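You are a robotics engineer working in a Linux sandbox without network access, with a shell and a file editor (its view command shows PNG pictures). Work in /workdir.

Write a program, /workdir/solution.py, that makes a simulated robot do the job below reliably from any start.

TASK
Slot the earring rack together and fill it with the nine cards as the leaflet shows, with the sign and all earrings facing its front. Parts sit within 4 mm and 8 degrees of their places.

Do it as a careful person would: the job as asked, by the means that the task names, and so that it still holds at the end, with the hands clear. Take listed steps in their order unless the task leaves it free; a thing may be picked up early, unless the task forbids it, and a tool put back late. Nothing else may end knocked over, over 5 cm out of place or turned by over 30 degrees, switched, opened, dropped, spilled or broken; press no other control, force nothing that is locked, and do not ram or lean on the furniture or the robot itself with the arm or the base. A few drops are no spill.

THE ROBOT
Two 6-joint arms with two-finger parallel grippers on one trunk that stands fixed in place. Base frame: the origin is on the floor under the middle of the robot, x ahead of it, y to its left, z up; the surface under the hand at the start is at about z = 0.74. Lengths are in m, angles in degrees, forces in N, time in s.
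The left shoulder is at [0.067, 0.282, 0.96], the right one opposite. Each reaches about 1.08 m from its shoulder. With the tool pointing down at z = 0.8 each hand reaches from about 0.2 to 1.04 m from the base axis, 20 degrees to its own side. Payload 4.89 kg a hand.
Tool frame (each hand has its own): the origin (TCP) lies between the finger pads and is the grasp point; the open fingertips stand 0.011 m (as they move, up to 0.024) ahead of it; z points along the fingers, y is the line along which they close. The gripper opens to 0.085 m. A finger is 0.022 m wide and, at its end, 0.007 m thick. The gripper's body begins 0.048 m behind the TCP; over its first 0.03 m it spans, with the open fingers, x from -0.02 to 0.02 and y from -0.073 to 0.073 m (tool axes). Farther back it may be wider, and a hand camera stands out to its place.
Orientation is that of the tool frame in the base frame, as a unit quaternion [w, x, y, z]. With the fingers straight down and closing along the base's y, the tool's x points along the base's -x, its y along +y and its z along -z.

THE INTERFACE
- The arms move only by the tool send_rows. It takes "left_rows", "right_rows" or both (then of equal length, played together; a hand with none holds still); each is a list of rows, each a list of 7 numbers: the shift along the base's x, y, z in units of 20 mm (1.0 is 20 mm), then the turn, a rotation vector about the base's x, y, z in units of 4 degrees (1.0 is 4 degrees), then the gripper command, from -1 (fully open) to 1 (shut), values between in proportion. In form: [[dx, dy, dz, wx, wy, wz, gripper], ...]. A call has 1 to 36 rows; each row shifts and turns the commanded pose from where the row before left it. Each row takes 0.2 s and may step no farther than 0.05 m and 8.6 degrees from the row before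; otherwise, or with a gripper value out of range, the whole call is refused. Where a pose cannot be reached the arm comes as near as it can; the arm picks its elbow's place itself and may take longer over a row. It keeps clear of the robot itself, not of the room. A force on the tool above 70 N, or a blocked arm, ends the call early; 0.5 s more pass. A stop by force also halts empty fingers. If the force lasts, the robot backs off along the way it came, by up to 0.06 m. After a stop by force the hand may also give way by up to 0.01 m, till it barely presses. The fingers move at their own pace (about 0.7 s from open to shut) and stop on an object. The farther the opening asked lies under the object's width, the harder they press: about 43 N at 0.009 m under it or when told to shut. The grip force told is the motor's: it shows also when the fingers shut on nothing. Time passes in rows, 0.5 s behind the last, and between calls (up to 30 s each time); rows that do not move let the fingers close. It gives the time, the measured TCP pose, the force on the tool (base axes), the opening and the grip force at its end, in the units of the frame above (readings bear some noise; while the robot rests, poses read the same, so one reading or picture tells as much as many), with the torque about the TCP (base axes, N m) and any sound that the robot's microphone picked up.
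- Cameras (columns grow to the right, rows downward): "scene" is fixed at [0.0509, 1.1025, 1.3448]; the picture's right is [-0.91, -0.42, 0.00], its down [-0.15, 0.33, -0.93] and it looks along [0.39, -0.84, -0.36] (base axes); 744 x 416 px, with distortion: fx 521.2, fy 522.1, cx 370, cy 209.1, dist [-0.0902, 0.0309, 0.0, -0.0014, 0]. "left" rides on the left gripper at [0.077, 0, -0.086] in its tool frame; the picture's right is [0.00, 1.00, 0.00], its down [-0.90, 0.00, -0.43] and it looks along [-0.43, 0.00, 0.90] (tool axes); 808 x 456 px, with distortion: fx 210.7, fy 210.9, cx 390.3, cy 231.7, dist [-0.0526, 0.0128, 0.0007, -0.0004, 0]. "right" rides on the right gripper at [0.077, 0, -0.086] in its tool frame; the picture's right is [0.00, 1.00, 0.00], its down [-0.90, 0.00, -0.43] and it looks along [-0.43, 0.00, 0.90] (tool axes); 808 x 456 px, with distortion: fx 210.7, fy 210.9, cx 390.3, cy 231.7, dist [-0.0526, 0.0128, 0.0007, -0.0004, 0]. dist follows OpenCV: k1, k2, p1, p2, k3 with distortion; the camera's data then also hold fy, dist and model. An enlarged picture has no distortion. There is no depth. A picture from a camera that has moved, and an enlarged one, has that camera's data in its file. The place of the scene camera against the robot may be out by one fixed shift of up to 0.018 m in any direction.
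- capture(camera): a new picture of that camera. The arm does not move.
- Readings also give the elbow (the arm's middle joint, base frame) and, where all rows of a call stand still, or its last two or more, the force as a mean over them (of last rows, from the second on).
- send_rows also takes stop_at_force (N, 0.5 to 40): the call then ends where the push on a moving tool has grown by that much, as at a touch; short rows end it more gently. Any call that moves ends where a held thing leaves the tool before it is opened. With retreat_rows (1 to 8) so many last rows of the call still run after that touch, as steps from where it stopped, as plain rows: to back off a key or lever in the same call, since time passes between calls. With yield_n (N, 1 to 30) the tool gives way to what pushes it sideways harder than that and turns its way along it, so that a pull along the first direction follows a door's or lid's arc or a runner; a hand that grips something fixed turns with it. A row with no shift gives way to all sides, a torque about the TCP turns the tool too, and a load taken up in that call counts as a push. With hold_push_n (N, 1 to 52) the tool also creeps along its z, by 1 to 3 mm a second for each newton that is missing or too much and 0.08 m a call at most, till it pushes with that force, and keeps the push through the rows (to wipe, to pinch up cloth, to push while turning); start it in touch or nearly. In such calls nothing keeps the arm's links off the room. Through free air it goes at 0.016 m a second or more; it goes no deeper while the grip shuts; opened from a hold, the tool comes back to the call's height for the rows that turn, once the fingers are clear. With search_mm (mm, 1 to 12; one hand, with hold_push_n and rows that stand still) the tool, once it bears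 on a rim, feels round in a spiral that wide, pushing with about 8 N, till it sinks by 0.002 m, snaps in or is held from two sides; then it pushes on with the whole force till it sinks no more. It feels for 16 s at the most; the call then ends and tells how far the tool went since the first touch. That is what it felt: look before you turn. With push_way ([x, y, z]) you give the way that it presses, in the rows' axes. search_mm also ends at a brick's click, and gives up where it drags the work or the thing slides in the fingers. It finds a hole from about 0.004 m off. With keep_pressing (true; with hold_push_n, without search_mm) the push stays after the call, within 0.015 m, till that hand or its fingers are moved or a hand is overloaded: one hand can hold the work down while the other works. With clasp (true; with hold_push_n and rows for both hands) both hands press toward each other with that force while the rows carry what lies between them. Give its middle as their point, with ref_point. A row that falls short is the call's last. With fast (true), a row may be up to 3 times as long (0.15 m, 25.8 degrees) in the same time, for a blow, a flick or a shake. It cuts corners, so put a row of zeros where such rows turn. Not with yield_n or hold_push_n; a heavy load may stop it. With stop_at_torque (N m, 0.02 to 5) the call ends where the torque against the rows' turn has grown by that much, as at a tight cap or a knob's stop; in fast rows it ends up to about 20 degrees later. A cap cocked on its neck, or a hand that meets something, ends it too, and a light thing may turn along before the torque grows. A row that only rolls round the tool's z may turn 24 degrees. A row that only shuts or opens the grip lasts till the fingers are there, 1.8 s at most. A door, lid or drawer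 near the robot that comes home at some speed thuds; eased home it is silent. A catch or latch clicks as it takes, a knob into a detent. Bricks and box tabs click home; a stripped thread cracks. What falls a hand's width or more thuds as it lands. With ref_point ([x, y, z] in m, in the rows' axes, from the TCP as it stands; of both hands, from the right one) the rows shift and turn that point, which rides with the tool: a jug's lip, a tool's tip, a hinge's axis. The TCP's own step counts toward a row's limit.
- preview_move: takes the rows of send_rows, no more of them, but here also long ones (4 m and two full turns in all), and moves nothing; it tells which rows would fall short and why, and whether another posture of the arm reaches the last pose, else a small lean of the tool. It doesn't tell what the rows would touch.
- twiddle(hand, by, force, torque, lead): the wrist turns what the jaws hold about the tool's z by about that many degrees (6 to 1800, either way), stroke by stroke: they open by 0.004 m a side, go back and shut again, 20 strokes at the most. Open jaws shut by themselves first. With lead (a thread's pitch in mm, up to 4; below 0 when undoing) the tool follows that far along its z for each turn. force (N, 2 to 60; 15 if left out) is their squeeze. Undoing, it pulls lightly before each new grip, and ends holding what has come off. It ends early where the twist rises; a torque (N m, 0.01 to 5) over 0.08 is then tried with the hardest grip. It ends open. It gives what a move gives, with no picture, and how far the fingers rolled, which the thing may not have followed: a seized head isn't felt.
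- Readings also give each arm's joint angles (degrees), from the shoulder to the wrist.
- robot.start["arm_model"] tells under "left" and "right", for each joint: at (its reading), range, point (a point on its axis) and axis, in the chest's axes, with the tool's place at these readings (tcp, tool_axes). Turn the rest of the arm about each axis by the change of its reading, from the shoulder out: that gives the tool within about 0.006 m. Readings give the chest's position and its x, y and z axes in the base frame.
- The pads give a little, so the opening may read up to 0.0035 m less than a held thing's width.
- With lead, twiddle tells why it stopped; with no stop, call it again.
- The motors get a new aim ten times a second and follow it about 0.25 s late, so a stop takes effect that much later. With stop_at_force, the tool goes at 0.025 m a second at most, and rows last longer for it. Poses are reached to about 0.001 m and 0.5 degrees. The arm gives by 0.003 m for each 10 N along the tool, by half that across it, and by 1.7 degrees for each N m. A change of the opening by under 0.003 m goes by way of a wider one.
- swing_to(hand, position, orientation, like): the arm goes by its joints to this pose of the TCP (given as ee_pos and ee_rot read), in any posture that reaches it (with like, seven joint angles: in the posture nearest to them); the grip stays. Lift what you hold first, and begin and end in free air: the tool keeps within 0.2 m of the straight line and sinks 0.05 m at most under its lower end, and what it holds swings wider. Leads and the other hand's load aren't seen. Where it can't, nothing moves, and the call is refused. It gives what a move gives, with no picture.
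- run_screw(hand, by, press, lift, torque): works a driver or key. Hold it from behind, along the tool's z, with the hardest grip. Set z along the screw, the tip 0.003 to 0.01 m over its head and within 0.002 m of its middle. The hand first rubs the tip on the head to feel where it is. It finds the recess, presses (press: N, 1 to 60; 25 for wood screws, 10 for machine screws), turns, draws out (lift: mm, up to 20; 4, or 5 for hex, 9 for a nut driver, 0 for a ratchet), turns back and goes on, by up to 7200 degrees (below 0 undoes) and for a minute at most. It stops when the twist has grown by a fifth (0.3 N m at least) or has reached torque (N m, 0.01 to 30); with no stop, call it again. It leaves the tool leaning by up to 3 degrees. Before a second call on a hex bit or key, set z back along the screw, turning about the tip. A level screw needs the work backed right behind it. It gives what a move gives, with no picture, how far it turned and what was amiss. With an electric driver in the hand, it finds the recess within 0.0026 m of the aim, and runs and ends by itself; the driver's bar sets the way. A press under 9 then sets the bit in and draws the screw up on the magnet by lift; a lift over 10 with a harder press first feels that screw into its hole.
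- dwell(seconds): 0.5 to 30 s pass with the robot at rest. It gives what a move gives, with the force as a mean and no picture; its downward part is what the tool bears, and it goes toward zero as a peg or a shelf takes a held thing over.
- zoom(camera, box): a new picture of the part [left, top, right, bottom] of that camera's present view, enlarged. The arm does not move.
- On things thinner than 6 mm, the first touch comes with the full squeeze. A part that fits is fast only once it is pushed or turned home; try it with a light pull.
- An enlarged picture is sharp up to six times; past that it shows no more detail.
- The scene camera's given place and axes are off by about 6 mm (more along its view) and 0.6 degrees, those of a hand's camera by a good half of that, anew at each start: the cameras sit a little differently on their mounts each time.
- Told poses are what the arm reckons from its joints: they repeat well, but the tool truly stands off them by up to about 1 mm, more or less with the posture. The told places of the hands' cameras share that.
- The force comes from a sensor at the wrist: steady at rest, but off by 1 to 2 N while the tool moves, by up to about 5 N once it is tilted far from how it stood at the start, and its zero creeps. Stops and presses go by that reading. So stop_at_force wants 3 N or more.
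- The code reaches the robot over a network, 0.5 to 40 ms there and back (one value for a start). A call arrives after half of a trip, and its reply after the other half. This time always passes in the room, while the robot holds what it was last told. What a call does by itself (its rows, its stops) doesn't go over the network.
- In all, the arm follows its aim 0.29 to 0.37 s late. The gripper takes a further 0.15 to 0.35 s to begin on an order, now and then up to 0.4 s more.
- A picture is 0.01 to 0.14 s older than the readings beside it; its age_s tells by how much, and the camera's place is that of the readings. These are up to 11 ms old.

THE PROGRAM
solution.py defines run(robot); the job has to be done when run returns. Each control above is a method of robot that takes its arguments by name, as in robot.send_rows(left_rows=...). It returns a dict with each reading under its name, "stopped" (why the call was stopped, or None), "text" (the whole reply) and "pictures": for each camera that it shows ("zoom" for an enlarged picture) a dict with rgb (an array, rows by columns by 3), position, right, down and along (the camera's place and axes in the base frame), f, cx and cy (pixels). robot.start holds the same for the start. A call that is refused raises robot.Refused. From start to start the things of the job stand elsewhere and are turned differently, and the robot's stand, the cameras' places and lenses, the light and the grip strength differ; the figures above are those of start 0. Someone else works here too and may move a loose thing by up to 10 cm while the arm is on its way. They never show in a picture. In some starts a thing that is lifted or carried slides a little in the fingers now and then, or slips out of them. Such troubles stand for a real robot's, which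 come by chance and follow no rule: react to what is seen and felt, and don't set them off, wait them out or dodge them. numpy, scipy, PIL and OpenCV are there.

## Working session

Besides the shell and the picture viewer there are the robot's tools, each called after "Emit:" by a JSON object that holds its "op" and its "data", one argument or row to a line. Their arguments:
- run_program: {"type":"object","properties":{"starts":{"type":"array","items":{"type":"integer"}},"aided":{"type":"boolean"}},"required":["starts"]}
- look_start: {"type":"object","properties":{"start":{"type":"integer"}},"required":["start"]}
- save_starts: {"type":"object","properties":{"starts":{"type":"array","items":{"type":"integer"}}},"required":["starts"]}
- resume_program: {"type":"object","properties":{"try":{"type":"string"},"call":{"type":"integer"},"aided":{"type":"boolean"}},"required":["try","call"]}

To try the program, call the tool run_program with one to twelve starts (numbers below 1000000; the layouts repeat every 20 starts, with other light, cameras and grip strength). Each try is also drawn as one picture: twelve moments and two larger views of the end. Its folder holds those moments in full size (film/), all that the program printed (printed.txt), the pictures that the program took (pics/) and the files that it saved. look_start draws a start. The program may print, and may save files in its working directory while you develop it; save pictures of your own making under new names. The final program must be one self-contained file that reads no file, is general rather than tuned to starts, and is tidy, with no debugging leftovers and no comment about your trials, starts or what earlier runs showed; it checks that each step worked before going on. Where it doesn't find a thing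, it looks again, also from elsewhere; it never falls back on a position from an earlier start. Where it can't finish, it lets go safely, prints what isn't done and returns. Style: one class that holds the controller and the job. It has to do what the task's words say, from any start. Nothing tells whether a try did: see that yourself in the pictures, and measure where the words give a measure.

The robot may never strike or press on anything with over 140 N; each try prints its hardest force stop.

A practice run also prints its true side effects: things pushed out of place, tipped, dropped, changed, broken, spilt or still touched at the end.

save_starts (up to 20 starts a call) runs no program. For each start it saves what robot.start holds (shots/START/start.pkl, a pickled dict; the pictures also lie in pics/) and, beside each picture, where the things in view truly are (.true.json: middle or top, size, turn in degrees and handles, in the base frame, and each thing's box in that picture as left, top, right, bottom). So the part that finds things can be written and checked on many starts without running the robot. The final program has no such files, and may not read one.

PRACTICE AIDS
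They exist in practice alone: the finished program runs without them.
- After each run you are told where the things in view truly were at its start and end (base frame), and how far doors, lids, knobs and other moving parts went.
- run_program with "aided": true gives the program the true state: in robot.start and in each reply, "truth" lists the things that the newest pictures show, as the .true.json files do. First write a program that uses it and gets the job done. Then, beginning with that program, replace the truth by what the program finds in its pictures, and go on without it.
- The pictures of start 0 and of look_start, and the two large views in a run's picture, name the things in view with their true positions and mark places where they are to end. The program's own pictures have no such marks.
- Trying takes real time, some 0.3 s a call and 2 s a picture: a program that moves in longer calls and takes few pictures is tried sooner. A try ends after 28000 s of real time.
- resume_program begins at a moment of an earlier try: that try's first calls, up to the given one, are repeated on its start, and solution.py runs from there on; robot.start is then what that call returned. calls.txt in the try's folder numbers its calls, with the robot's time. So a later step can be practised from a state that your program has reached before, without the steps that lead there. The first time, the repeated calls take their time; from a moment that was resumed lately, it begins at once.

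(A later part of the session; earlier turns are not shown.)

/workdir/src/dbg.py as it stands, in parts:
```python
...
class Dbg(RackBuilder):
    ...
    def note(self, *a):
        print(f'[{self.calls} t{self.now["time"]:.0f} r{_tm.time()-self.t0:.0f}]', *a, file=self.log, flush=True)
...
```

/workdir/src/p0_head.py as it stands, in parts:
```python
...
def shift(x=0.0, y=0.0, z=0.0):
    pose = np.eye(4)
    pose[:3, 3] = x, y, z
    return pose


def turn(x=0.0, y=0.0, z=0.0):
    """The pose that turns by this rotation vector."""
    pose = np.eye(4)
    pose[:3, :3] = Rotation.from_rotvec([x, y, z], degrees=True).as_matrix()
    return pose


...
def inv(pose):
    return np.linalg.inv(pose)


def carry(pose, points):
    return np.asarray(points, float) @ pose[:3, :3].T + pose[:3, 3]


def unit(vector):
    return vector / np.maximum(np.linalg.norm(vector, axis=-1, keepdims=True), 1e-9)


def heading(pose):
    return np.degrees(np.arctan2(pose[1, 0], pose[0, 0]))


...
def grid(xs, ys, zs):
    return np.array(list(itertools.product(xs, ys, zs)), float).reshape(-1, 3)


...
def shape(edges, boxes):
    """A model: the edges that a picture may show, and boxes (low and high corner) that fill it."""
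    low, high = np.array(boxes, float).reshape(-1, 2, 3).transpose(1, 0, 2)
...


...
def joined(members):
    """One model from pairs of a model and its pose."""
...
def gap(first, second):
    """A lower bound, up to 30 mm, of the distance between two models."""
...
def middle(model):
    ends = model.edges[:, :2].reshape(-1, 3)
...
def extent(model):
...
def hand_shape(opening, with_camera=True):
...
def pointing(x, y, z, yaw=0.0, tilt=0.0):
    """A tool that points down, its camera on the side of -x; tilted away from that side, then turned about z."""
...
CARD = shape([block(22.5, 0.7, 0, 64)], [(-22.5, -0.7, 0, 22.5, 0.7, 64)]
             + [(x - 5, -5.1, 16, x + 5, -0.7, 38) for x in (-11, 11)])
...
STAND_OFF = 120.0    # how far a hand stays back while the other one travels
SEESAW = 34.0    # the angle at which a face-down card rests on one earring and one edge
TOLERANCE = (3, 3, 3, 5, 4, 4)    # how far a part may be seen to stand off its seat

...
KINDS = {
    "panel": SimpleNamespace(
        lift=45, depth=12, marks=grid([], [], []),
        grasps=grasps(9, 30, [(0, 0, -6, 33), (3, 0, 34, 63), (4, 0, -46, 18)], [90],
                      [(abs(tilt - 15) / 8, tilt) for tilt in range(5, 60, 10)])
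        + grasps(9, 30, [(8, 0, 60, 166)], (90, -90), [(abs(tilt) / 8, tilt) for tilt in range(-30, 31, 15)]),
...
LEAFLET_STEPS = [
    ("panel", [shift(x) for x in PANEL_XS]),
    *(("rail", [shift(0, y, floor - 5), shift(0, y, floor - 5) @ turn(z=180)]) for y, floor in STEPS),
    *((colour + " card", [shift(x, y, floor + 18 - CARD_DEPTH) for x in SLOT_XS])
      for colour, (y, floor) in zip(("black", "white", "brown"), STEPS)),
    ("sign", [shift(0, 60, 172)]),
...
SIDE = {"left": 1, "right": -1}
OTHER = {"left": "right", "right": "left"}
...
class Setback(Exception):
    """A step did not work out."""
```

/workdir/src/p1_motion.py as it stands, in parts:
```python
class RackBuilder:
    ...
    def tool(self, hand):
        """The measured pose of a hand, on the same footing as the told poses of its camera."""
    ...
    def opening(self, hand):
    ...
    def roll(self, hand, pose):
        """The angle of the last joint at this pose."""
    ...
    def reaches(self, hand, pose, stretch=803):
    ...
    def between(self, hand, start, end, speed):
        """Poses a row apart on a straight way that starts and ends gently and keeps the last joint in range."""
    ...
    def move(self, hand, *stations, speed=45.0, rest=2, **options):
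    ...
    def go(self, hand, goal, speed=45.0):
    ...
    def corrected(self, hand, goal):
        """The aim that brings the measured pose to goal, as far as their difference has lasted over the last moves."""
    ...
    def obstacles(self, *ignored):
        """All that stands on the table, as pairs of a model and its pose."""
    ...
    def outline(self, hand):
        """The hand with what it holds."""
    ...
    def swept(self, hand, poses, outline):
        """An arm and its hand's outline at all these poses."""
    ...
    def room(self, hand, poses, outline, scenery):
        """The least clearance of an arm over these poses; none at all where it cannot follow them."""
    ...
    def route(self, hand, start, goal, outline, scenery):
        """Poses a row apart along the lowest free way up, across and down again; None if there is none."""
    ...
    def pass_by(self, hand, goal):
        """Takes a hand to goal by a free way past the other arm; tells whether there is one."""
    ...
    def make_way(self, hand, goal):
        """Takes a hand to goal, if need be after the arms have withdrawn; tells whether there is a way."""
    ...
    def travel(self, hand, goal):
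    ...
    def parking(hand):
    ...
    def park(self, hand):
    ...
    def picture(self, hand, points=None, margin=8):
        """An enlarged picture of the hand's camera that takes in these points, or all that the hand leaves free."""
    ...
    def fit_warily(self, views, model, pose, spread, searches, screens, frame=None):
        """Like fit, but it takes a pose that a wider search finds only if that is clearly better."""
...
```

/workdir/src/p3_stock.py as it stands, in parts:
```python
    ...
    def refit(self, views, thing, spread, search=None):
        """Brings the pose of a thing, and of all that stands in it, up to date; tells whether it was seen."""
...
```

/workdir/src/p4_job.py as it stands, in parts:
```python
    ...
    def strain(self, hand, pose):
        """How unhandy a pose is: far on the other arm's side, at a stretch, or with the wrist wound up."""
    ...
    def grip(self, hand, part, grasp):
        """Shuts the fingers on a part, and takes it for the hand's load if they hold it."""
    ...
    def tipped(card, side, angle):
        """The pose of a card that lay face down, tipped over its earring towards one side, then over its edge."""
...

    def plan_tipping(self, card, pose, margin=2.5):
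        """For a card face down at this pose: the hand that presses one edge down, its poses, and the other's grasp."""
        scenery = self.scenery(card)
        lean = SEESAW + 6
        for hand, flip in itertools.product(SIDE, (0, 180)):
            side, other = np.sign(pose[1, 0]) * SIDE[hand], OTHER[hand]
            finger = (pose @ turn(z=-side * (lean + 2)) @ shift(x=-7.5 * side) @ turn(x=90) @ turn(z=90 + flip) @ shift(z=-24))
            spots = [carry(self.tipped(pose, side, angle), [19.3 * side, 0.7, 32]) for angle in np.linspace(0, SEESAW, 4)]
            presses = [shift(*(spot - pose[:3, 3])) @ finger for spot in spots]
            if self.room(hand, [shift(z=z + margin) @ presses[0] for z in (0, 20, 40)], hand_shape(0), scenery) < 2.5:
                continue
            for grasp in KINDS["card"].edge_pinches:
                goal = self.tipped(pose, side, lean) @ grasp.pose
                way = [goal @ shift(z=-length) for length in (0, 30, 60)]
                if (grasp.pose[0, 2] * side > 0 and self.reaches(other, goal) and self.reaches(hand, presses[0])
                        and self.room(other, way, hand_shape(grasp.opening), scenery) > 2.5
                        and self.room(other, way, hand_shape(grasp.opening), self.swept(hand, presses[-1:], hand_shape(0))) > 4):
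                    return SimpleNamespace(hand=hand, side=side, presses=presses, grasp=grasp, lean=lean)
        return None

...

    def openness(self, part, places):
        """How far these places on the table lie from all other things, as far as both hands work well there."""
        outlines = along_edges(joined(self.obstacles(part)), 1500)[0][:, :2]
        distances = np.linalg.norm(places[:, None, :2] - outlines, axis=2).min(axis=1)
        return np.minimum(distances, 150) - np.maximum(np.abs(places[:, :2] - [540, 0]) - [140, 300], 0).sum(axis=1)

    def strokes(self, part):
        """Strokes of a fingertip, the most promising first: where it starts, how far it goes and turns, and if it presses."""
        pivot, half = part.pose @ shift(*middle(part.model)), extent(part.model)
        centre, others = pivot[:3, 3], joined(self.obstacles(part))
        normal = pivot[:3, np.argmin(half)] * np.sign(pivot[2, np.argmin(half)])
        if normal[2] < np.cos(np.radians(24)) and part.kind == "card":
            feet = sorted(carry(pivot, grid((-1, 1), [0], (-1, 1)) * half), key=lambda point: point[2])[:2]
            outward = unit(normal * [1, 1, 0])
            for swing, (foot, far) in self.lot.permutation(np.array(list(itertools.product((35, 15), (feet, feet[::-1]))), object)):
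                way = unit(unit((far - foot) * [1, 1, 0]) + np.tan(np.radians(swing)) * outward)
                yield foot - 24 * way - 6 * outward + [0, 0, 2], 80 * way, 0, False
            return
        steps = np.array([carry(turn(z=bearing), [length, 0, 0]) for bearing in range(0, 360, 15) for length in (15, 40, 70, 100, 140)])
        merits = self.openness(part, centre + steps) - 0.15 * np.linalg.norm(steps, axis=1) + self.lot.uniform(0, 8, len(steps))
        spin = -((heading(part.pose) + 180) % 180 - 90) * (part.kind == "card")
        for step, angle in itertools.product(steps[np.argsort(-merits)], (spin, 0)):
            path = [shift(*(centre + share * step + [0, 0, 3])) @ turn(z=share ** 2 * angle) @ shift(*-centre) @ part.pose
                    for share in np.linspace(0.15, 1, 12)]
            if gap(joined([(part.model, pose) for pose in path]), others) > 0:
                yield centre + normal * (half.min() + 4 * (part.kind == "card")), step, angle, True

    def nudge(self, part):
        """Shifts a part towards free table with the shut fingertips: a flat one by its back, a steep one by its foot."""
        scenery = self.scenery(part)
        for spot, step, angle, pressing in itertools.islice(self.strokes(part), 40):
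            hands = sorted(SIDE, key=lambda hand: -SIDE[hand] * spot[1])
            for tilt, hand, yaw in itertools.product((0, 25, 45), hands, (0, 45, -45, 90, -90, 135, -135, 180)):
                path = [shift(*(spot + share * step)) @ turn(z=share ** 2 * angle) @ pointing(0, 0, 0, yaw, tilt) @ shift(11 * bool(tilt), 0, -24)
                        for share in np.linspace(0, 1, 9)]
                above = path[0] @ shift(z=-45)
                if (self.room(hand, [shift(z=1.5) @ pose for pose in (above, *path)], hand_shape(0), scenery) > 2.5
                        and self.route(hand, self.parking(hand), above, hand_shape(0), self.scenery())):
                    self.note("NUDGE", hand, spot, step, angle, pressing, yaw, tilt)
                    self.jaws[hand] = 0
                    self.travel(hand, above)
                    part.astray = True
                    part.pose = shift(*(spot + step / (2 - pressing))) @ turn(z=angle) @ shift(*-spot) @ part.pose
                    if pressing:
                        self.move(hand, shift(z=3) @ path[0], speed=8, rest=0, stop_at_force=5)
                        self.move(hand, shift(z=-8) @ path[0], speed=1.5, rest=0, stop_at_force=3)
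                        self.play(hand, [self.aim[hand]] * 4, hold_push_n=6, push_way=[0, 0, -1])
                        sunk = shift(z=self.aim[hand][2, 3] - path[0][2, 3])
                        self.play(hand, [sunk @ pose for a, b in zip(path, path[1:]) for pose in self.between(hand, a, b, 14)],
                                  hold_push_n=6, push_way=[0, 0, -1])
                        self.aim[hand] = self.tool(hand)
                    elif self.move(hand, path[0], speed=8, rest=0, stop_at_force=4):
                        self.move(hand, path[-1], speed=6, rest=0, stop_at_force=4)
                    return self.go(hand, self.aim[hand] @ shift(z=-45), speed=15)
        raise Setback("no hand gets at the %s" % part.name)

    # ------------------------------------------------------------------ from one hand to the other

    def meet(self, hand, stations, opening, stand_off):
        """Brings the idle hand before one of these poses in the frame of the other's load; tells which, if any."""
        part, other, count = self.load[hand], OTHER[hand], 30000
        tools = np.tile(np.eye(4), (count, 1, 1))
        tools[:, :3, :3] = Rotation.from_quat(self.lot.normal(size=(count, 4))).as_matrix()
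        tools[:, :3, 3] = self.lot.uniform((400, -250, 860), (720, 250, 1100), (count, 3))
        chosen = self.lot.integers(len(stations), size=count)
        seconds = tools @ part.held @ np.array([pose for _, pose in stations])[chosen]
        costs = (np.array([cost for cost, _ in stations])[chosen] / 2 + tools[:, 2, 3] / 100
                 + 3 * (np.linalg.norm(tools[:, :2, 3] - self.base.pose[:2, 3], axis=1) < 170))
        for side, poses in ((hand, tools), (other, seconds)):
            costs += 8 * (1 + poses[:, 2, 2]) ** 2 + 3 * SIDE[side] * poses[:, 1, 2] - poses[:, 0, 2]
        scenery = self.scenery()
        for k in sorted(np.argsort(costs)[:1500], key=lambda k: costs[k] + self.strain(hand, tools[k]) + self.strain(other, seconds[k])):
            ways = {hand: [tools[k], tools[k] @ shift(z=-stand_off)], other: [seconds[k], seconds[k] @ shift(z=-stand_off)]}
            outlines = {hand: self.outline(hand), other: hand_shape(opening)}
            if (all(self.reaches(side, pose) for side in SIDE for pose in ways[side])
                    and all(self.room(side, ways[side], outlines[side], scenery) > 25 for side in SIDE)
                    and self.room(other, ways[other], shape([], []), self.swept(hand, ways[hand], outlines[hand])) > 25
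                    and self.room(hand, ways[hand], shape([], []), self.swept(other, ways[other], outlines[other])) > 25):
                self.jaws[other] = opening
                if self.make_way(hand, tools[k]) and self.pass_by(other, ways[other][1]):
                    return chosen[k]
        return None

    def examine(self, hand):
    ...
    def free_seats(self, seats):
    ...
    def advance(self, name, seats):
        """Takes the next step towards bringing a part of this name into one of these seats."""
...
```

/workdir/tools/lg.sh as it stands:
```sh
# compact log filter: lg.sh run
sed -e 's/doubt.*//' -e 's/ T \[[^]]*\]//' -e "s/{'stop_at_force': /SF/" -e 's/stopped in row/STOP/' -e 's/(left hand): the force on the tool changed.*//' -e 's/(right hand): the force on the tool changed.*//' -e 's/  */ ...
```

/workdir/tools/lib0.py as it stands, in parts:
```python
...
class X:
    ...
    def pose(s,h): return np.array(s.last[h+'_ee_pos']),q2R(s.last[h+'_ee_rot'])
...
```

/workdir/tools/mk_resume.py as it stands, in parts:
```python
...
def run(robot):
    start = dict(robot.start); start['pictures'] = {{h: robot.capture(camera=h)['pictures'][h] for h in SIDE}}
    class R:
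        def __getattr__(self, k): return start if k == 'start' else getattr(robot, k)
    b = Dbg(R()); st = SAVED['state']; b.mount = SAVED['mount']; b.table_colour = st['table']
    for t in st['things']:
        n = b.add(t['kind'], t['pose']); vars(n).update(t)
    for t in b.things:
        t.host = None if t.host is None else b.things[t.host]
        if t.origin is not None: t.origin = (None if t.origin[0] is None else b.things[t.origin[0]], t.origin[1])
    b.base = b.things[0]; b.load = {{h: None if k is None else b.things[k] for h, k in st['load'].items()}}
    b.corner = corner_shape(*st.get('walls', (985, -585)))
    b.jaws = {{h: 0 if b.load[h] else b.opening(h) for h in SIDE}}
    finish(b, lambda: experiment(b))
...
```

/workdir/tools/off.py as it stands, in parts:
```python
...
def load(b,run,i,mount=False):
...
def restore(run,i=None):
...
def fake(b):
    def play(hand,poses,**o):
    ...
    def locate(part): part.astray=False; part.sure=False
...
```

```bash
cd /workdir && python3 - <<'E'
p='/workdir/src/p4_job.py'; s=open(p).read()
def rep(a,b):
    global s
    assert s.count(a)==1,(s.count(a),a); s=s.replace(a,b)
old=s[s.index("    def plan_tipping("):s.index("    def openness(")]
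rep(old,'''    def plan_tipping(self, card, pose):
        """For a card face down at this pose: the hand that presses one edge down, its poses, and the other's grasp."""
        scenery = self.scenery(card)
        for hand, flip in itertools.product(SIDE, (0, 180)):
            side, other = np.copysign(1, pose[1, 0]) * SIDE[hand], OTHER[hand]
            finger = pose @ turn(z=-side * (RAISED + 2)) @ shift(x=-7.5 * side) @ turn(x=90) @ turn(z=90 + flip) @ shift(z=-24)
            spots = [carry(self.tipped(pose, side, angle), [19.3 * side, 0.7, 32]) for angle in np.linspace(0, SEESAW, 4)]
            presses = [shift(*(spot - pose[:3, 3])) @ finger for spot in spots]
            if self.room(hand, [presses[0], shift(z=30) @ presses[0], self.withdrawn(presses[-1])], hand_shape(0), scenery) < 2.5:
                continue
            for grasp in KINDS["card"].edge_pinches:
                goal = self.tipped(pose, side, RAISED) @ grasp.pose
                way = [goal, goal @ shift(z=-40), goal @ shift(z=-STAND_OFF), self.withdrawn(goal)]
                if (grasp.pose[0, 2] * side > 0 and self.room(other, way, hand_shape(grasp.opening), scenery) > 2.5
                        and self.room(other, way, hand_shape(grasp.opening), self.swept(hand, presses[-1:], hand_shape(0))) > 4):
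                    return SimpleNamespace(hand=hand, side=side, presses=presses, grasp=grasp)
        return None

    @staticmethod
    def withdrawn(pose):
        return shift(z=30) @ pose @ shift(z=-45)

    def tip_up(self, card, tipping):
        """Presses a face-down card's edge to the table with one hand and takes the rising edge with the other."""
        hand, other, side, grasp, lying = tipping.hand, OTHER[tipping.hand], tipping.side, tipping.grasp, card.pose
        self.jaws[hand], self.jaws[other] = 0, grasp.opening
        self.travel(other, self.tipped(lying, side, RAISED) @ grasp.pose @ shift(z=-STAND_OFF))
        if not self.pass_by(hand, shift(z=30) @ tipping.presses[0]):
            raise Setback("the %s hand has no free way" % hand)
        points = carry(lying, middle(CARD) + grid(*[(-40, 40)] * 3))
        self.refit([self.picture(hand, points)], card, (2, 2, 0.01, 0.01, 0.01, 1), (4, 4, 0, 0, 0, 2))
        presses = [self.corrected(hand, card.pose @ inv(lying) @ press) for press in tipping.presses]
        card.pose, card.astray, edge = self.tipped(card.pose, side, SEESAW), True, shift(22.5 * side, -0.7, 32)
        self.go(hand, shift(z=4) @ presses[0], speed=8)
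        self.move(hand, *presses, shift(z=-1.2) @ presses[-1], speed=1.5, stop_at_force=5)
        fit = self.fit_warily([self.picture(other, points), self.picture(hand, points)], CARD, card.pose, (2, 2, 2, 2, 2, 5),
                              ((5, 5, 0, 0, 0, 12),), self.obstacles(card), card.pose @ edge)
        self.note("TIPPED", fit.match, fit.moved)
        if fit.match > 0.5 and abs(fit.moved[5]) < 6:
            card.pose = fit.pose @ edge @ turn(z=-side * (RAISED - SEESAW) - fit.moved[5]) @ inv(edge)
            goal = self.corrected(other, card.pose @ grasp.pose)
            self.go(other, goal @ shift(z=-35), speed=15)
            card.astray = not (self.move(other, goal, speed=6, stop_at_force=5) and self.grip(other, card, grasp))
        for arm in (hand, other):
            self.go(arm, self.withdrawn(self.aim[arm]), speed=15)
        if card.astray:
            raise Setback("the %s could not be taken by its raised edge" % card.name)

''')
rep('''        scenery = self.scenery()
        for k in sorted(np.argsort(costs)[:1500], key=lambda k: costs[k] + self.strain(hand, tools[k]) + self.strain(other, seconds[k])):
            ways = {hand: [tools[k], tools[k] @ shift(z=-stand_off)], other: [seconds[k], seconds[k] @ shift(z=-stand_off)]}
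            outlines = {hand: self.outline(hand), other: hand_shape(opening)}
            if (all(self.reaches(side, pose) for side in SIDE for pose in ways[side])
                    and all(self.room(side, ways[side], outlines[side], scenery) > 25 for side in SIDE)
                    and self.room(other, ways[other], shape([], []), self.swept(hand, ways[hand], outlines[hand])) > 25
                    and self.room(hand, ways[hand], shape([], []), self.swept(other, ways[other], outlines[other])) > 25):
                self.jaws[other] = opening
                if self.make_way(hand, tools[k]) and self.pass_by(other, ways[other][1]):
                    return chosen[k]
        return None
''','''        scenery, self.jaws[other] = self.scenery(), opening

        def roomy(k):
            ways = {side: [poses[k], poses[k] @ shift(z=-stand_off)] for side, poses in ((hand, tools), (other, seconds))}
            return (all(self.reaches(side, pose) for side in SIDE for pose in ways[side])
                    and all(self.room(side, ways[side], self.outline(side), scenery) > 25 for side in SIDE)
                    and all(self.room(side, ways[side], shape([], []), self.swept(rest, ways[rest], self.outline(rest))) > 25
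                            for side, rest in OTHER.items()))

        order = sorted(np.argsort(costs)[:1500], key=lambda k: costs[k] + self.strain(hand, tools[k]) + self.strain(other, seconds[k]))
        for k in itertools.islice(filter(roomy, order), 4):
            if self.make_way(hand, tools[k]) and self.pass_by(other, seconds[k] @ shift(z=-stand_off)):
                return chosen[k]
        return None
''')
open(p,'w').write(s)
p='/workdir/src/p0_head.py'; s=open(p).read()
rep('''TOLERANCE =''','''RAISED = 40.0    # the angle to which it is then lifted by its other edge
TOLERANCE =''')
open(p,'w').write(s)
E
cd tools; timeout -s INT 400 python3 -u t_resc.py 2>&1 | cut -c1-260 | tail -70
```

```text
010_start9
    HUNT black card [(0.73, 0.95, array([639., 119., 744.]))]
    TURNS [0.25 0.55 0.25 0.55] [0.96 0.96 0.96 0.96]
    LOCATE black card [638.58 119.19 745.1 ] y [-0. -0.  1.] z [-0.34 -0.94 -0.  ] False False
    NUDGE left [638.58 119.19 749.8 ] [ 35.   -60.62   0.  ] -70.33236498212932 True 0 0
  step 0 0.2 {'left': False, 'right': False} [673.58  58.57 745.1 ] 
    NUDGE left [673.58  58.57 749.8 ] [  3.88 -14.49   0.  ] -0.0 True 0 0
  step 1 0.2 {'left': False, 'right': False} [677.47  44.08 745.1 ] 
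    TIPPED 1.0 [0. 0. 0. 0. 0. 0.]
  step 2 0.4 {'left': False, 'right': True} [677.47  51.14 755.01] 
    EXAMINE black card 1.0 [0. 0. 0. 0. 0. 0.]
  step 3 0.6 {'left': False, 'right': True} [677.47  51.14 755.01] 
    HANDOVER left 1.0 [0. 0. 0. 0. 0. 0.] grasp [  -8.   -0.   74. -180.    0.    0.] tools [[ -0.09   0.82  -0.57]
 [661.83  35.48 874.33]] [ 0.61 -0.4  -0.68]
  step 4 0.8 {'left': True, 'right': False} [641.55  74.58 874.  ] 
    PLACE left
  step 5 0.1 {'left': False, 'right': False} [523.15  13.89 815.28] 
010_start16
    HUNT brown card [(0.6, 1.0, array([573., 402., 764.]))]
    TURNS [0.6  0.29 0.59 0.3 ] [1. 1. 1. 1.]
    LOCATE brown card [572.76 401.98 763.86] y [ 0.02 -0.01  1.  ] z [-0.87  0.48  0.02] False False
    NUDGE left [572.84 401.95 768.56] [ 98.99 -98.99   0.  ] 28.966341852105657 True 0 0
  step 0 0.2 {'left': False, 'right': False} [671.75 302.94 763.86] 
    NUDGE left [671.84 302.96 768.56] [  -0. -100.    0.] -2.842170943040401e-14 True 0 0
  step 1 0.2 {'left': False, 'right': False} [671.75 202.94 763.86] 
    NUDGE left [671.84 202.96 768.56] [-15.   0.   0.] 1.4210854715202004e-14 True 0 0
  step 2 0.2 {'left': False, 'right': False} [656.75 202.94 763.86] 
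    NUDGE left [656.84 202.96 768.56] [ 3.88 14.49  0.  ] -1.4210854715202004e-14 True 0 0
  step 3 0.2 {'left': False, 'right': False} [660.63 217.43 763.86] 
    NUDGE left [660.72 217.44 768.56] [  3.88 -14.49   0.  ] 1.4210854715202004e-14 True 0 0
  step 4 0.2 {'left': False, 'right': False} [664.51 202.94 763.86] 
    NUDGE left [664.6  202.96 768.56] [-14.49  -3.88   0.  ] -1.4210854715202004e-14 True 0 0
  step 5 0.2 {'left': False, 'right': False} [650.02 199.06 763.86] 
    NUDGE left [650.11 199.07 768.56] [10.61 10.61  0.  ] 1.4210854715202004e-14 True 0 0
  step 6 0.3 {'left': False, 'right': False} [660.63 209.67 763.86] 
    NUDGE left [660.72 209.68 768.56] [-10.61 -10.61   0.  ] -1.4210854715202004e-14 True 0 0
  step 7 0.2 {'left': False, 'right': False} [650.02 199.06 763.86] 
010_start4
    HUNT black card [(0.35, 0.96, array([ 684., -182.,  767.])), (0.29, 0.44, array([ 682., -186.,  767.])), (0.23, 0.98, array([ 684., -182.,  767.])), (0.21, 0.63, array([ 687., -178.,  761.]))]
    TURNS [0.21 0.55 0.25 0.56] [0.96 0.96 0.96 0.96]
    LOCATE black card [ 684.44 -182.46  766.92] y [ 0.18 -0.78  0.59] z [ 0.12 -0.58 -0.8 ] False False
  SETBACK no hand gets at the black card
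  step 0 1.4 {'left': False, 'right': False} [ 684.44 -182.46  766.92] 
  SETBACK no hand gets at the black card
  step 1 1.4 {'left': False, 'right': False} [ 684.44 -182.46  766.92] 
  SETBACK no hand gets at the black card
  step 2 1.7 {'left': False, 'right': False} [ 684.44 -182.46  766.92] 
  SETBACK no hand gets at the black card
  step 3 1.6 {'left': False, 'right': False} [ 684.44 -182.46  766.92] 
  SETBACK no hand gets at the black card
  step 4 1.4 {'left': False, 'right': False} [ 684.44 -182.46  766.92] 
  SETBACK no hand gets at the black card
  step 5 1.4 {'left': False, 'right': False} [ 684.44 -182.46  766.92] 
  SETBACK no hand gets at the black card
  step 6 1.7 {'left': False, 'right': False} [ 684.44 -182.46  766.92] 
  SETBACK no hand gets at the black card
  step 7 1.6 {'left': False, 'right': False} [ 684.44 -182.46  766.92] 
```

```bash
cd /workdir && python3 - <<'E'
p='/workdir/src/p4_job.py'; s=open(p).read()
def rep(a,b):
    global s
    assert s.count(a)==1,(s.count(a),a); s=s.replace(a,b)
rep("shift(11 * bool(tilt), 0, -24)","shift(-11 * np.sign(tilt), 0, -24)")
rep("itertools.product((0, 25, 45), hands,","itertools.product((0, 20, -20, -45), hands,")
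open(p,'w').write(s)
E
cd tools; cat > t_dbg.py <<'E'
from off import *
run,ids='010_start4',[51,52,53]
b,v=restore(run,ids[0]); views=[load(b,run,i,True) for i in ids]
part=next(t for t in b.things if t.origin is not None and t.seat is None); part.astray=True
b.views_round=lambda *a:views
b.locate(part); fake(b)
print(carry(inv(b.base.pose)@part.pose,grid((-22.5,22.5),[0],(0,64))))
for spot,step,a,pr in b.strokes(part):
    print(spot,step)
    for yaw in (0,45,-45,90,-90):
        path=[shift(*(spot+s*step+[0,0,1.5]))@pointing(0,0,0,yaw)@shift(z=-24) for s in np.linspace(0,1,9)]
        print('  ',yaw,[(t.kind,round(g,1)) for t in b.things if t is not part for g in [b.room('right',path,hand_shape(0),joined([(t.model,t.pose)]))] if g<5], b.room('right',path,hand_shape(0),b.corner))
b.nudge(part)
E
timeout 200 python3 t_dbg.py 2>&1 | cut -c1-250
```

```text
    HUNT black card [(0.35, 0.96, array([ 684., -182.,  767.])), (0.29, 0.44, array([ 682., -186.,  767.])), (0.23, 0.98, array([ 684., -182.,  767.])), (0.21, 0.63, array([ 687., -178.,  761.]))]
    TURNS [0.21 0.55 0.25 0.56] [0.96 0.96 0.96 0.96]
    LOCATE black card [ 684.44 -182.46  766.92] y [ 0.18 -0.78  0.59] z [ 0.12 -0.58 -0.8 ] False False
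[[ 29.19 -58.66  45.67]
 [ 28.82 -96.35  -6.06]
 [ 74.18 -58.79  45.44]
 [ 73.82 -96.48  -6.28]]
[ 730.31 -179.12  743.03] [-70.86 -37.14   0.  ]
   0 [('base', np.float64(-7.0)), ('rail', np.float64(-11.0)), ('rail', np.float64(-1.1)), ('panel', np.float64(-1.2))] 4.525352730946565
   45 [('base', np.float64(-9.4)), ('rail', np.float64(-11.8)), ('rail', np.float64(1.0)), ('panel', np.float64(-1.2))] 4.525352730946565
   -45 [('base', np.float64(-10.2)), ('rail', np.float64(-6.4)), ('panel', np.float64(-1.2))] 4.525352730946565
   90 [('base', np.float64(-8.9)), ('rail', np.float64(-1.2)), ('panel', np.float64(-1.2))] 4.525352730946565
   -90 [('base', np.float64(-8.9)), ('rail', np.float64(-1.2)), ('rail', np.float64(4.9)), ('panel', np.float64(-1.2))] 4.525352730946565
[ 725.19 -172.51  743.03] [-53.81 -59.2    0.  ]
   0 [('base', np.float64(-13.2)), ('rail', np.float64(-11.9)), ('rail', np.float64(-8.6)), ('panel', np.float64(-6.6))] 4.525352730946565
   45 [('base', np.float64(-13.3)), ('rail', np.float64(-11.9)), ('rail', np.float64(-6.6)), ('panel', np.float64(-5.1))] 4.525352730946565
   -45 [('base', np.float64(-13.2)), ('rail', np.float64(-11.8)), ('panel', np.float64(-3.6))] 4.525352730946565
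   90 [('base', np.float64(-13.3)), ('rail', np.float64(-8.8)), ('panel', np.float64(-7.6))] 4.525352730946565
   -90 [('base', np.float64(-13.3)), ('rail', np.float64(-8.8)), ('rail', np.float64(-0.3)), ('panel', np.float64(-7.6))] 4.525352730946565
[ 642.93 -191.02  743.32] [ 74.03 -30.32   0.  ]
   0 [('base', np.float64(-13.1)), ('rail', np.float64(-11.7)), ('rail', np.float64(-8.4))] 4.81741879033757
   45 [('base', np.float64(-13.1)), ('rail', np.float64(-11.7)), ('rail', np.float64(-6.8))] 4.81741879033757
   -45 [('base', np.float64(-13.1)), ('rail', np.float64(-11.7))] 4.81741879033757
   90 [('base', np.float64(-13.1)), ('rail', np.float64(-9.0))] 4.81741879033757
   -90 [('base', np.float64(-13.1)), ('rail', np.float64(-9.0)), ('rail', np.float64(-0.2))] 4.81741879033757
[ 641.16 -199.13  743.32] [79.93 -3.27  0.  ]
   0 [('base', np.float64(-7.2)), ('rail', np.float64(-11.3)), ('rail', np.float64(-1.3)), ('panel', np.float64(-0.2))] 4.81741879033757
   45 [('base', np.float64(-9.6)), ('rail', np.float64(-11.7)), ('rail', np.float64(0.7)), ('panel', np.float64(-0.9))] 4.81741879033757
   -45 [('base', np.float64(-10.4)), ('rail', np.float64(-9.2)), ('panel', np.float64(-0.9))] 4.81741879033757
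   90 [('base', np.float64(-9.1)), ('rail', np.float64(-1.5))] 4.81741879033757
   -90 [('base', np.float64(-9.1)), ('rail', np.float64(-1.5)), ('rail', np.float64(4.7))] 4.81741879033757
Traceback (most recent call last):
  File "/workdir/tools/t_dbg.py", line 13, in <module>
    b.nudge(part)
    ~~~~~~~^^^^^^
  File "core", line 1364, in nudge
off.Setback: no hand gets at the black card
```

```bash
cd /workdir && python3 - <<'E'
p='/workdir/src/p4_job.py'; s=open(p).read()
def rep(a,b):
    global s
    assert s.count(a)==1,(s.count(a),a); s=s.replace(a,b)
old=s[s.index("    def strokes("):s.index("    # ------------------------------------------------------------------ from one hand to the other")]
rep(old,'''    def drags(self, part):
        """Ways for a fingertip on the back of a flat part that take it towards free table, the best first."""
        centre, others = carry(part.pose, middle(part.model)), joined(self.obstacles(part))
        steps = np.array([carry(turn(z=bearing), [length, 0, 0]) for bearing in range(0, 360, 15) for length in (15, 40, 70, 100, 140)])
        merits = self.openness(part, centre + steps) - 0.15 * np.linalg.norm(steps, axis=1) + self.lot.uniform(0, 8, len(steps))
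        crosswise = 90 - heading(part.pose) % 180
        for step, angle in itertools.product(steps[np.argsort(-merits)], (crosswise, 0) if part.kind == "card" else [0]):
            path = [shift(*(centre + share * step)) @ turn(z=share ** 2 * angle) for share in np.linspace(0, 1, 12)]
            if gap(joined([(part.model, shift(z=3) @ pose @ shift(*-centre) @ part.pose) for pose in path[1:]]), others) > 0:
                yield [shift(z=extent(part.model).min() + 4 * (part.kind == "card")) @ pose for pose in path]

    def sweeps(self, card):
        """Ways for a fingertip that catch a leaning card at a lower corner and take its foot away from what it leans on."""
        feet = sorted(carry(card.pose, grid((-22.5, 22.5), [0], (0, 64))), key=lambda point: point[2])[:2]
        foot, far = self.lot.permutation(feet)
        for inset, swing, (first, second) in itertools.product((4, 0, -4), (40, 20), ((foot, far), (far, foot))):
            along = unit((second - first) * [1, 1, 0])
            outward = np.cross(along, [0, 0, 1])
            outward *= np.sign(outward @ (first - carry(card.pose, middle(CARD))))
            steps = [-19 * along, -6 * along, *(length * unit(along + np.tan(np.radians(swing)) * outward) - 6 * along for length in range(10, 71, 10))]
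            yield [shift(*(first + step - inset * outward + [0, 0, 2])) @ turn(z=np.degrees(np.arctan2(along[1], along[0]))) for step in steps]

    def nudge(self, part):
        """Shifts a part towards free table with the shut fingertips: a flat one by its back, a steep card by its foot."""
        scenery, steep = self.scenery(part), part.kind == "card" and abs(part.pose[2, 1]) < np.cos(np.radians(24))
        hands = sorted(SIDE, key=lambda hand: -SIDE[hand] * part.pose[1, 3])
        for stroke, tilt, hand, yaw in itertools.product(itertools.islice(self.sweeps(part) if steep else self.drags(part), 30),
                                                         (0, 20, -20, -45), hands, (90, -90, 0, 180, 45, -45, 135, -135)):
            path = [pose @ pointing(0, 0, 0, yaw, tilt) @ shift(-11 * np.sign(tilt), 0, -24) for pose in stroke]
            above, after = path[0] @ shift(z=-45), path[-1] @ shift(z=-45)
            if (self.room(hand, [shift(z=1.5) @ pose for pose in (above, *path, after)], hand_shape(0), scenery) > 2.5
                    and np.ptp([self.roll(hand, pose) for pose in path]) < 150
                    and self.route(hand, self.parking(hand), above, hand_shape(0), self.scenery())):
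                break
        else:
            raise Setback("no hand gets at the %s" % part.name)
        self.note("NUDGE", hand, stroke[0][:3, 3], stroke[-1][:3, 3], heading(stroke[-1]), steep, yaw, tilt)
        self.jaws[hand] = 0
        self.travel(hand, above)
        part.astray = True
        if steep:
            self.move(hand, *path, speed=8, rest=0, stop_at_force=4)
        else:
            self.move(hand, shift(z=3) @ path[0], shift(z=-8) @ path[0], speed=4, rest=0, stop_at_force=3)
            self.play(hand, [self.aim[hand]] * 4, hold_push_n=6, push_way=[0, 0, -1])
            sunk = shift(z=self.aim[hand][2, 3] - path[0][2, 3])
            self.play(hand, [sunk @ pose for a, b in zip(path, path[1:]) for pose in self.between(hand, a, b, 14)],
                      hold_push_n=6, push_way=[0, 0, -1])
            self.aim[hand], self.lag[hand] = self.tool(hand), np.zeros(6)
            part.pose = stroke[-1] @ inv(stroke[0]) @ part.pose
        self.go(hand, self.aim[hand] @ shift(z=-45), speed=15)

''')
open(p,'w').write(s)
p='/workdir/tools/mk_resume.py'; s=open(p).read()
rep('''        if t.origin is not None: t.origin = (None if t.origin[0] is None else b.things[t.origin[0]], t.origin[1])
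''','''        if t.origin is not None: t.origin = (t if t.origin[0] is None else b.things[t.origin[0]], t.origin[1])
        if t.origin is not None and t.origin[1][2, 3] > 500: t.origin = (t.origin[0], inv(t.origin[0].pose) @ t.origin[1])
        t.grasp = t.grasp and SimpleNamespace(**t.grasp)
''')
rep("b.jaws = {{h: 0 if b.load[h] else b.opening(h) for h in SIDE}}","b.jaws = {{h: b.load[h].grasp.shut if b.load[h] else b.opening(h) for h in SIDE}}")
open(p,'w').write(s)
E
cat > exp/one.py <<'E'
def experiment(b):
    part = next(t for t in b.things if t.origin is not None and t.seat is None)
    if part not in b.load.values() if False else all(part is not p for p in b.load.values()): part.astray = True
    seats = dict(LEAFLET_STEPS)[part.name]; n = len(b.free_seats(seats)); bad = 0
    for _ in range(16):
        try: b.advance(part.name, b.free_seats(seats))
        except Setback as e:
            b.note('SETBACK', e); bad += 1
            if bad > 2: break
        if len(b.free_seats(seats)) < n: break
    for h in SIDE: b.park(h)
E
cd tools; timeout -s INT 400 python3 -u t_resc.py 2>&1 | cut -c1-200 | grep -A6 start4; cd ..; grep -n "^15[0-9] \|^14[0-9] " runs/010_start4/calls.txt | head -20;  grep -n "^2[78][0-9] " runs/010_start16/calls.txt | head -20; python3 tools/mk_resume.py 010_start9 58 exp/one.py
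```

```text
010_start4
    HUNT black card [(0.35, 0.96, array([ 684., -182.,  767.])), (0.29, 0.44, array([ 682., -186.,  767.])), (0.23, 0.98, array([ 684., -182.,  767.])), (0.21, 0.63, array([ 687., -178.,  761.]))]
    TURNS [0.21 0.55 0.25 0.56] [0.96 0.96 0.96 0.96]
    LOCATE black card [ 684.44 -182.46  766.92] y [ 0.18 -0.78  0.59] z [ 0.12 -0.58 -0.8 ] False False
    NUDGE right [ 647.07 -206.22  743.32] [ 721.92 -235.54  743.32] 12.64072234650466 True 90 -20
  step 0 0.8 {'left': False, 'right': False} [ 684.44 -182.46  766.92] 
    NUDGE right [ 647.07 -206.22  743.32] [ 721.92 -235.54  743.32] 12.64072234650466 True 90 -20
140:140 336.4 s send_rows
141:141 337.9 s send_rows
142:142 338.0 s zoom
143:143 342.2 s send_rows
144:144 342.3 s zoom
145:145 345.3 s send_rows
146:146 346.6 s send_rows
147:147 348.4 s send_rows
148:148 353.0 s send_rows
149:149 360.3 s send_rows
150:150 363.3 s send_rows
151:151 363.3 s zoom
152:152 366.9 s send_rows
153:153 366.9 s zoom
154:154 370.1 s send_rows
155:155 370.1 s zoom
156:156 376.2 s send_rows
157:157 376.2 s zoom
158:158 379.8 s send_rows
159:159 379.8 s zoom
270:270 627.0 s send_rows
271:271 627.0 s zoom
272:272 636.5 s send_rows
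273:273 638.0 s send_rows
274:274 638.0 s zoom
275:275 641.0 s send_rows
276:276 642.3 s send_rows
277:277 644.0 s send_rows
278:278 648.2 s send_rows
279:279 654.8 s send_rows
280:280 654.8 s zoom
281:281 658.4 s send_rows
282:282 658.4 s zoom
283:283 663.9 s send_rows
284:284 664.0 s zoom
285:285 668.9 s send_rows
286:286 668.9 s zoom
287:287 672.5 s send_rows
288:288 672.5 s zoom
289:289 678.1 s send_rows
ok
```

Emit:
{"op": "resume_program", "data": {
  "try": "010_start9",
  "call": 147,
  "aided": true
}}

```text
start 9: the program ran to its end; ended at 594 s after 85 calls; force stops 0; side effects: none; picture: runs/013_start9/film.png
truly, at the start (base frame, m): rack base middle [0.484, -0.057, 0.749], turned 98.0 degrees; stepped side panel middle [0.872, 0.286, 0.846], turned -83.0 degrees; stepped side panel middle [0.878, 0.232, 0.846], turned -83.0 degrees; slotted rail middle [0.467, -0.312, 0.751], turned -109.0 degrees; black earring card middle [0.661, 0.288, 0.779], turned -82.0 degrees; black earring card middle [0.71, 0.222, 0.779], turned -82.0 degrees; black earring card middle [0.731, 0.37, 0.779], turned -82.0 degrees; slotted rail middle [0.662, -0.227, 0.751], turned -82.0 degrees; white earring card middle [0.651, 0.36, 0.779], turned -82.0 degrees; white earring card middle [0.701, 0.294, 0.779], turned -82.0 degrees; white earring card middle [0.75, 0.228, 0.779], turned -82.0 degrees; slotted rail middle [0.719, -0.221, 0.751], turned -92.0 degrees; brown earring card middle [0.671, 0.217, 0.779], turned -82.0 degrees; brown earring card middle [0.691, 0.365, 0.779], turned -82.0 degrees; brown earring card middle [0.74, 0.299, 0.779], turned -82.0 degrees; green sign middle [0.819, -0.238, 0.769], turned -91.0 degrees
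truly, at the end (base frame, m): rack base middle [0.484, -0.057, 0.749], turned 98.0 degrees; stepped side panel middle [0.472, 0.027, 0.846], turned 98.0 degrees; stepped side panel middle [0.496, -0.141, 0.846], turned 98.0 degrees; slotted rail middle [0.532, -0.051, 0.782], turned -82.0 degrees; black earring card middle [0.661, 0.288, 0.779], turned -82.0 degrees; black earring card middle [0.701, 0.032, 0.743], turned -89.0 degrees; black earring card middle [0.731, 0.37, 0.779], turned -82.0 degrees; slotted rail middle [0.492, -0.056, 0.812], turned -82.0 degrees; white earring card middle [0.651, 0.36, 0.779], turned -82.0 degrees; white earring card middle [0.701, 0.294, 0.779], turned -82.0 degrees; white earring card middle [0.75, 0.228, 0.779], turned -82.0 degrees; slotted rail middle [0.452, -0.061, 0.842], turned -82.0 degrees; brown earring card middle [0.671, 0.217, 0.779], turned -82.0 degrees; brown earring card middle [0.691, 0.365, 0.779], turned -82.0 degrees; brown earring card middle [0.74, 0.299, 0.779], turned -82.0 degrees; green sign middle [0.819, -0.238, 0.769], turned -91.0 degrees
t 594.1 pics 29 real 400
```

```bash
cd /workdir; sh tools/lg.sh 013_start9 | grep -v " fit " | cut -c1-230
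```

```text
[1 t348] TRUTH rack base [484. -57. 749.] 98.0 0
[1 t348] TRUTH stepped side panel [472. 27. 846.] 98.0 0
[1 t348] TRUTH stepped side panel [496. -141. 846.] 98.0 0
[1 t348] TRUTH slotted rail [532. -51. 782.] -82.0 0
[1 t348] TRUTH black earring card [661. 288. 779.] -82.0 2
[1 t348] TRUTH black earring card [639. 120. 743.] -20.0 90
[1 t348] TRUTH black earring card [731. 370. 779.] -82.0 2
[1 t348] TRUTH slotted rail [492. -56. 812.] -82.0 0
[1 t348] TRUTH white earring card [651. 360. 779.] -82.0 2
[1 t348] TRUTH white earring card [701. 294. 779.] -82.0 2
[1 t348] TRUTH white earring card [750. 228. 779.] -82.0 2
[1 t348] TRUTH slotted rail [452. -61. 842.] -82.0 0
[1 t348] TRUTH brown earring card [671. 217. 779.] -82.0 2
[1 t348] TRUTH brown earring card [691. 365. 779.] -82.0 2
[1 t348] TRUTH brown earring card [740. 299. 779.] -82.0 2
[1 t348] TRUTH green sign [819. -238. 769.] -91.0 0
[10 t369] HUNT black card [(0.7, 0.88, array([639., 119., 745.]))]
[10 t369] TURNS [0.18 0.48 0.18 0.48] [0.88 0.88 0.88 0.88]
[10 t369] LOCATE black card [638.65 119.14 745.1 ] y [-0. 0. 1.] z [-0.34 -0.94 0. ] False False
[10 t369] NUDGE left [638.65 119.14 749.8 ] [688.65 32.54 749.8 ] -70.30298044425993 False 90 0
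[12 t386] play l 21 SF3} err [-0.53 -0.18 -3.65 0.16 -0.32 -0.08] F [-0.3 -0.2 1.8] w0.0 STOP 21 
[13 t387] play l 4 {'hold_push_n': 6, 'push_way': [0, 0, -1]} err [0. -0.1 0.1 -0. 0.16 -0. ] F [-0.9 0.1 5.8] w0.0 
[14 t392] play l 19 {'hold_push_n': 6, 'push_way': [0, 0, -1]} err [-0.75 0.09 0.2 -0.42 0.39 -0. ] F [-1.4 2.3 6.7] w0.0 
[14 t392] TRUTH black earring card [698. 42. 743.] -90.0 90
[25 t415] HUNT black card [(0.73, 0.98, array([697., 42., 745.]))]
[25 t415] TURNS [0.28 0.59 0.28 0.58] [0.99 0.99 0.99 0.99]
[25 t415] LOCATE black card [697.39 41.62 745.1 ] y [0. -0. 1.] z [-1. 0. 0.] False False
[25 t415] TIP_UP left -1.0 [729.39 41.48 745.1 ]
[31 t446] play l 14 SF5} err [-0.18 -0.09 0.02 0.14 -0.11 0.06] F [0.2 0.2 0.9] w0.0 
[31 t446] TRUTH black earring card [698. 45. 752.] -90.0 90
[33 t446] TIPPED 0.7586206896551724 [0.22 0.31 -0.89 0.07 -0.42 2.03]
[35 t451] play r 11 SF5} err [0.59 -0.59 -0.24 0.04 -0.08 -0.18] F [1.1 1.3 -3. ] w20.4 
[37 t454] held [1.16 -3.24 -2.54] 90
[39 t458] TRUTH black earring card [700. 35. 743.] -90.0 90
[39 t458] SETBACK the black card slipped out of the fingers
[50 t486] HUNT black card [(0.73, 0.92, array([700., 35., 745.]))]
[50 t486] TURNS [0.22 0.52 0.22 0.53] [0.92 0.92 0.92 0.92]
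[50 t486] LOCATE black card [699.89 35.1 745.1 ] y [0. 0. 1.] z [-1. 0. 0.] False False
[50 t486] TIP_UP left -1.0 [731.89 35.02 745.1 ]
[56 t517] play l 14 SF5} err [1.13 -0.22 -0.31 0.14 -0.44 0.18] F [0.5 -0.1 1. ] w0.0 
[56 t517] TRUTH black earring card [701. 36. 750.] -90.0 90
[58 t517] TIPPED 0.7604166666666666 [0.3 1.48 0.58 0.41 -0.04 -8.15]
[60 t521] SETBACK the black card could not be taken by its raised edge
[71 t548] HUNT black card [(0.76, 0.92, array([700., 33., 745.]))]
[71 t548] TURNS [0.22 0.52 0.22 0.52] [0.92 0.92 0.92 0.92]
[71 t548] LOCATE black card [700.01 33.16 745.1 ] y [0. 0. 1.] z [-1. -0.01 0. ] False False
[71 t548] TIP_UP left -1.0 [732.01 33.32 745.1 ]
[77 t580] play l 14 SF5} err [1.02 -0.2 -0.31 0.29 -0.3 -0.18] F [0.7 0.3 1. ] w0.0 
[79 t580] TIPPED 0.5533980582524272 [0.92 -3.48 -0.35 0.27 0.32 -8.16]
[81 t584] SETBACK the black card could not be taken by its raised edge
```

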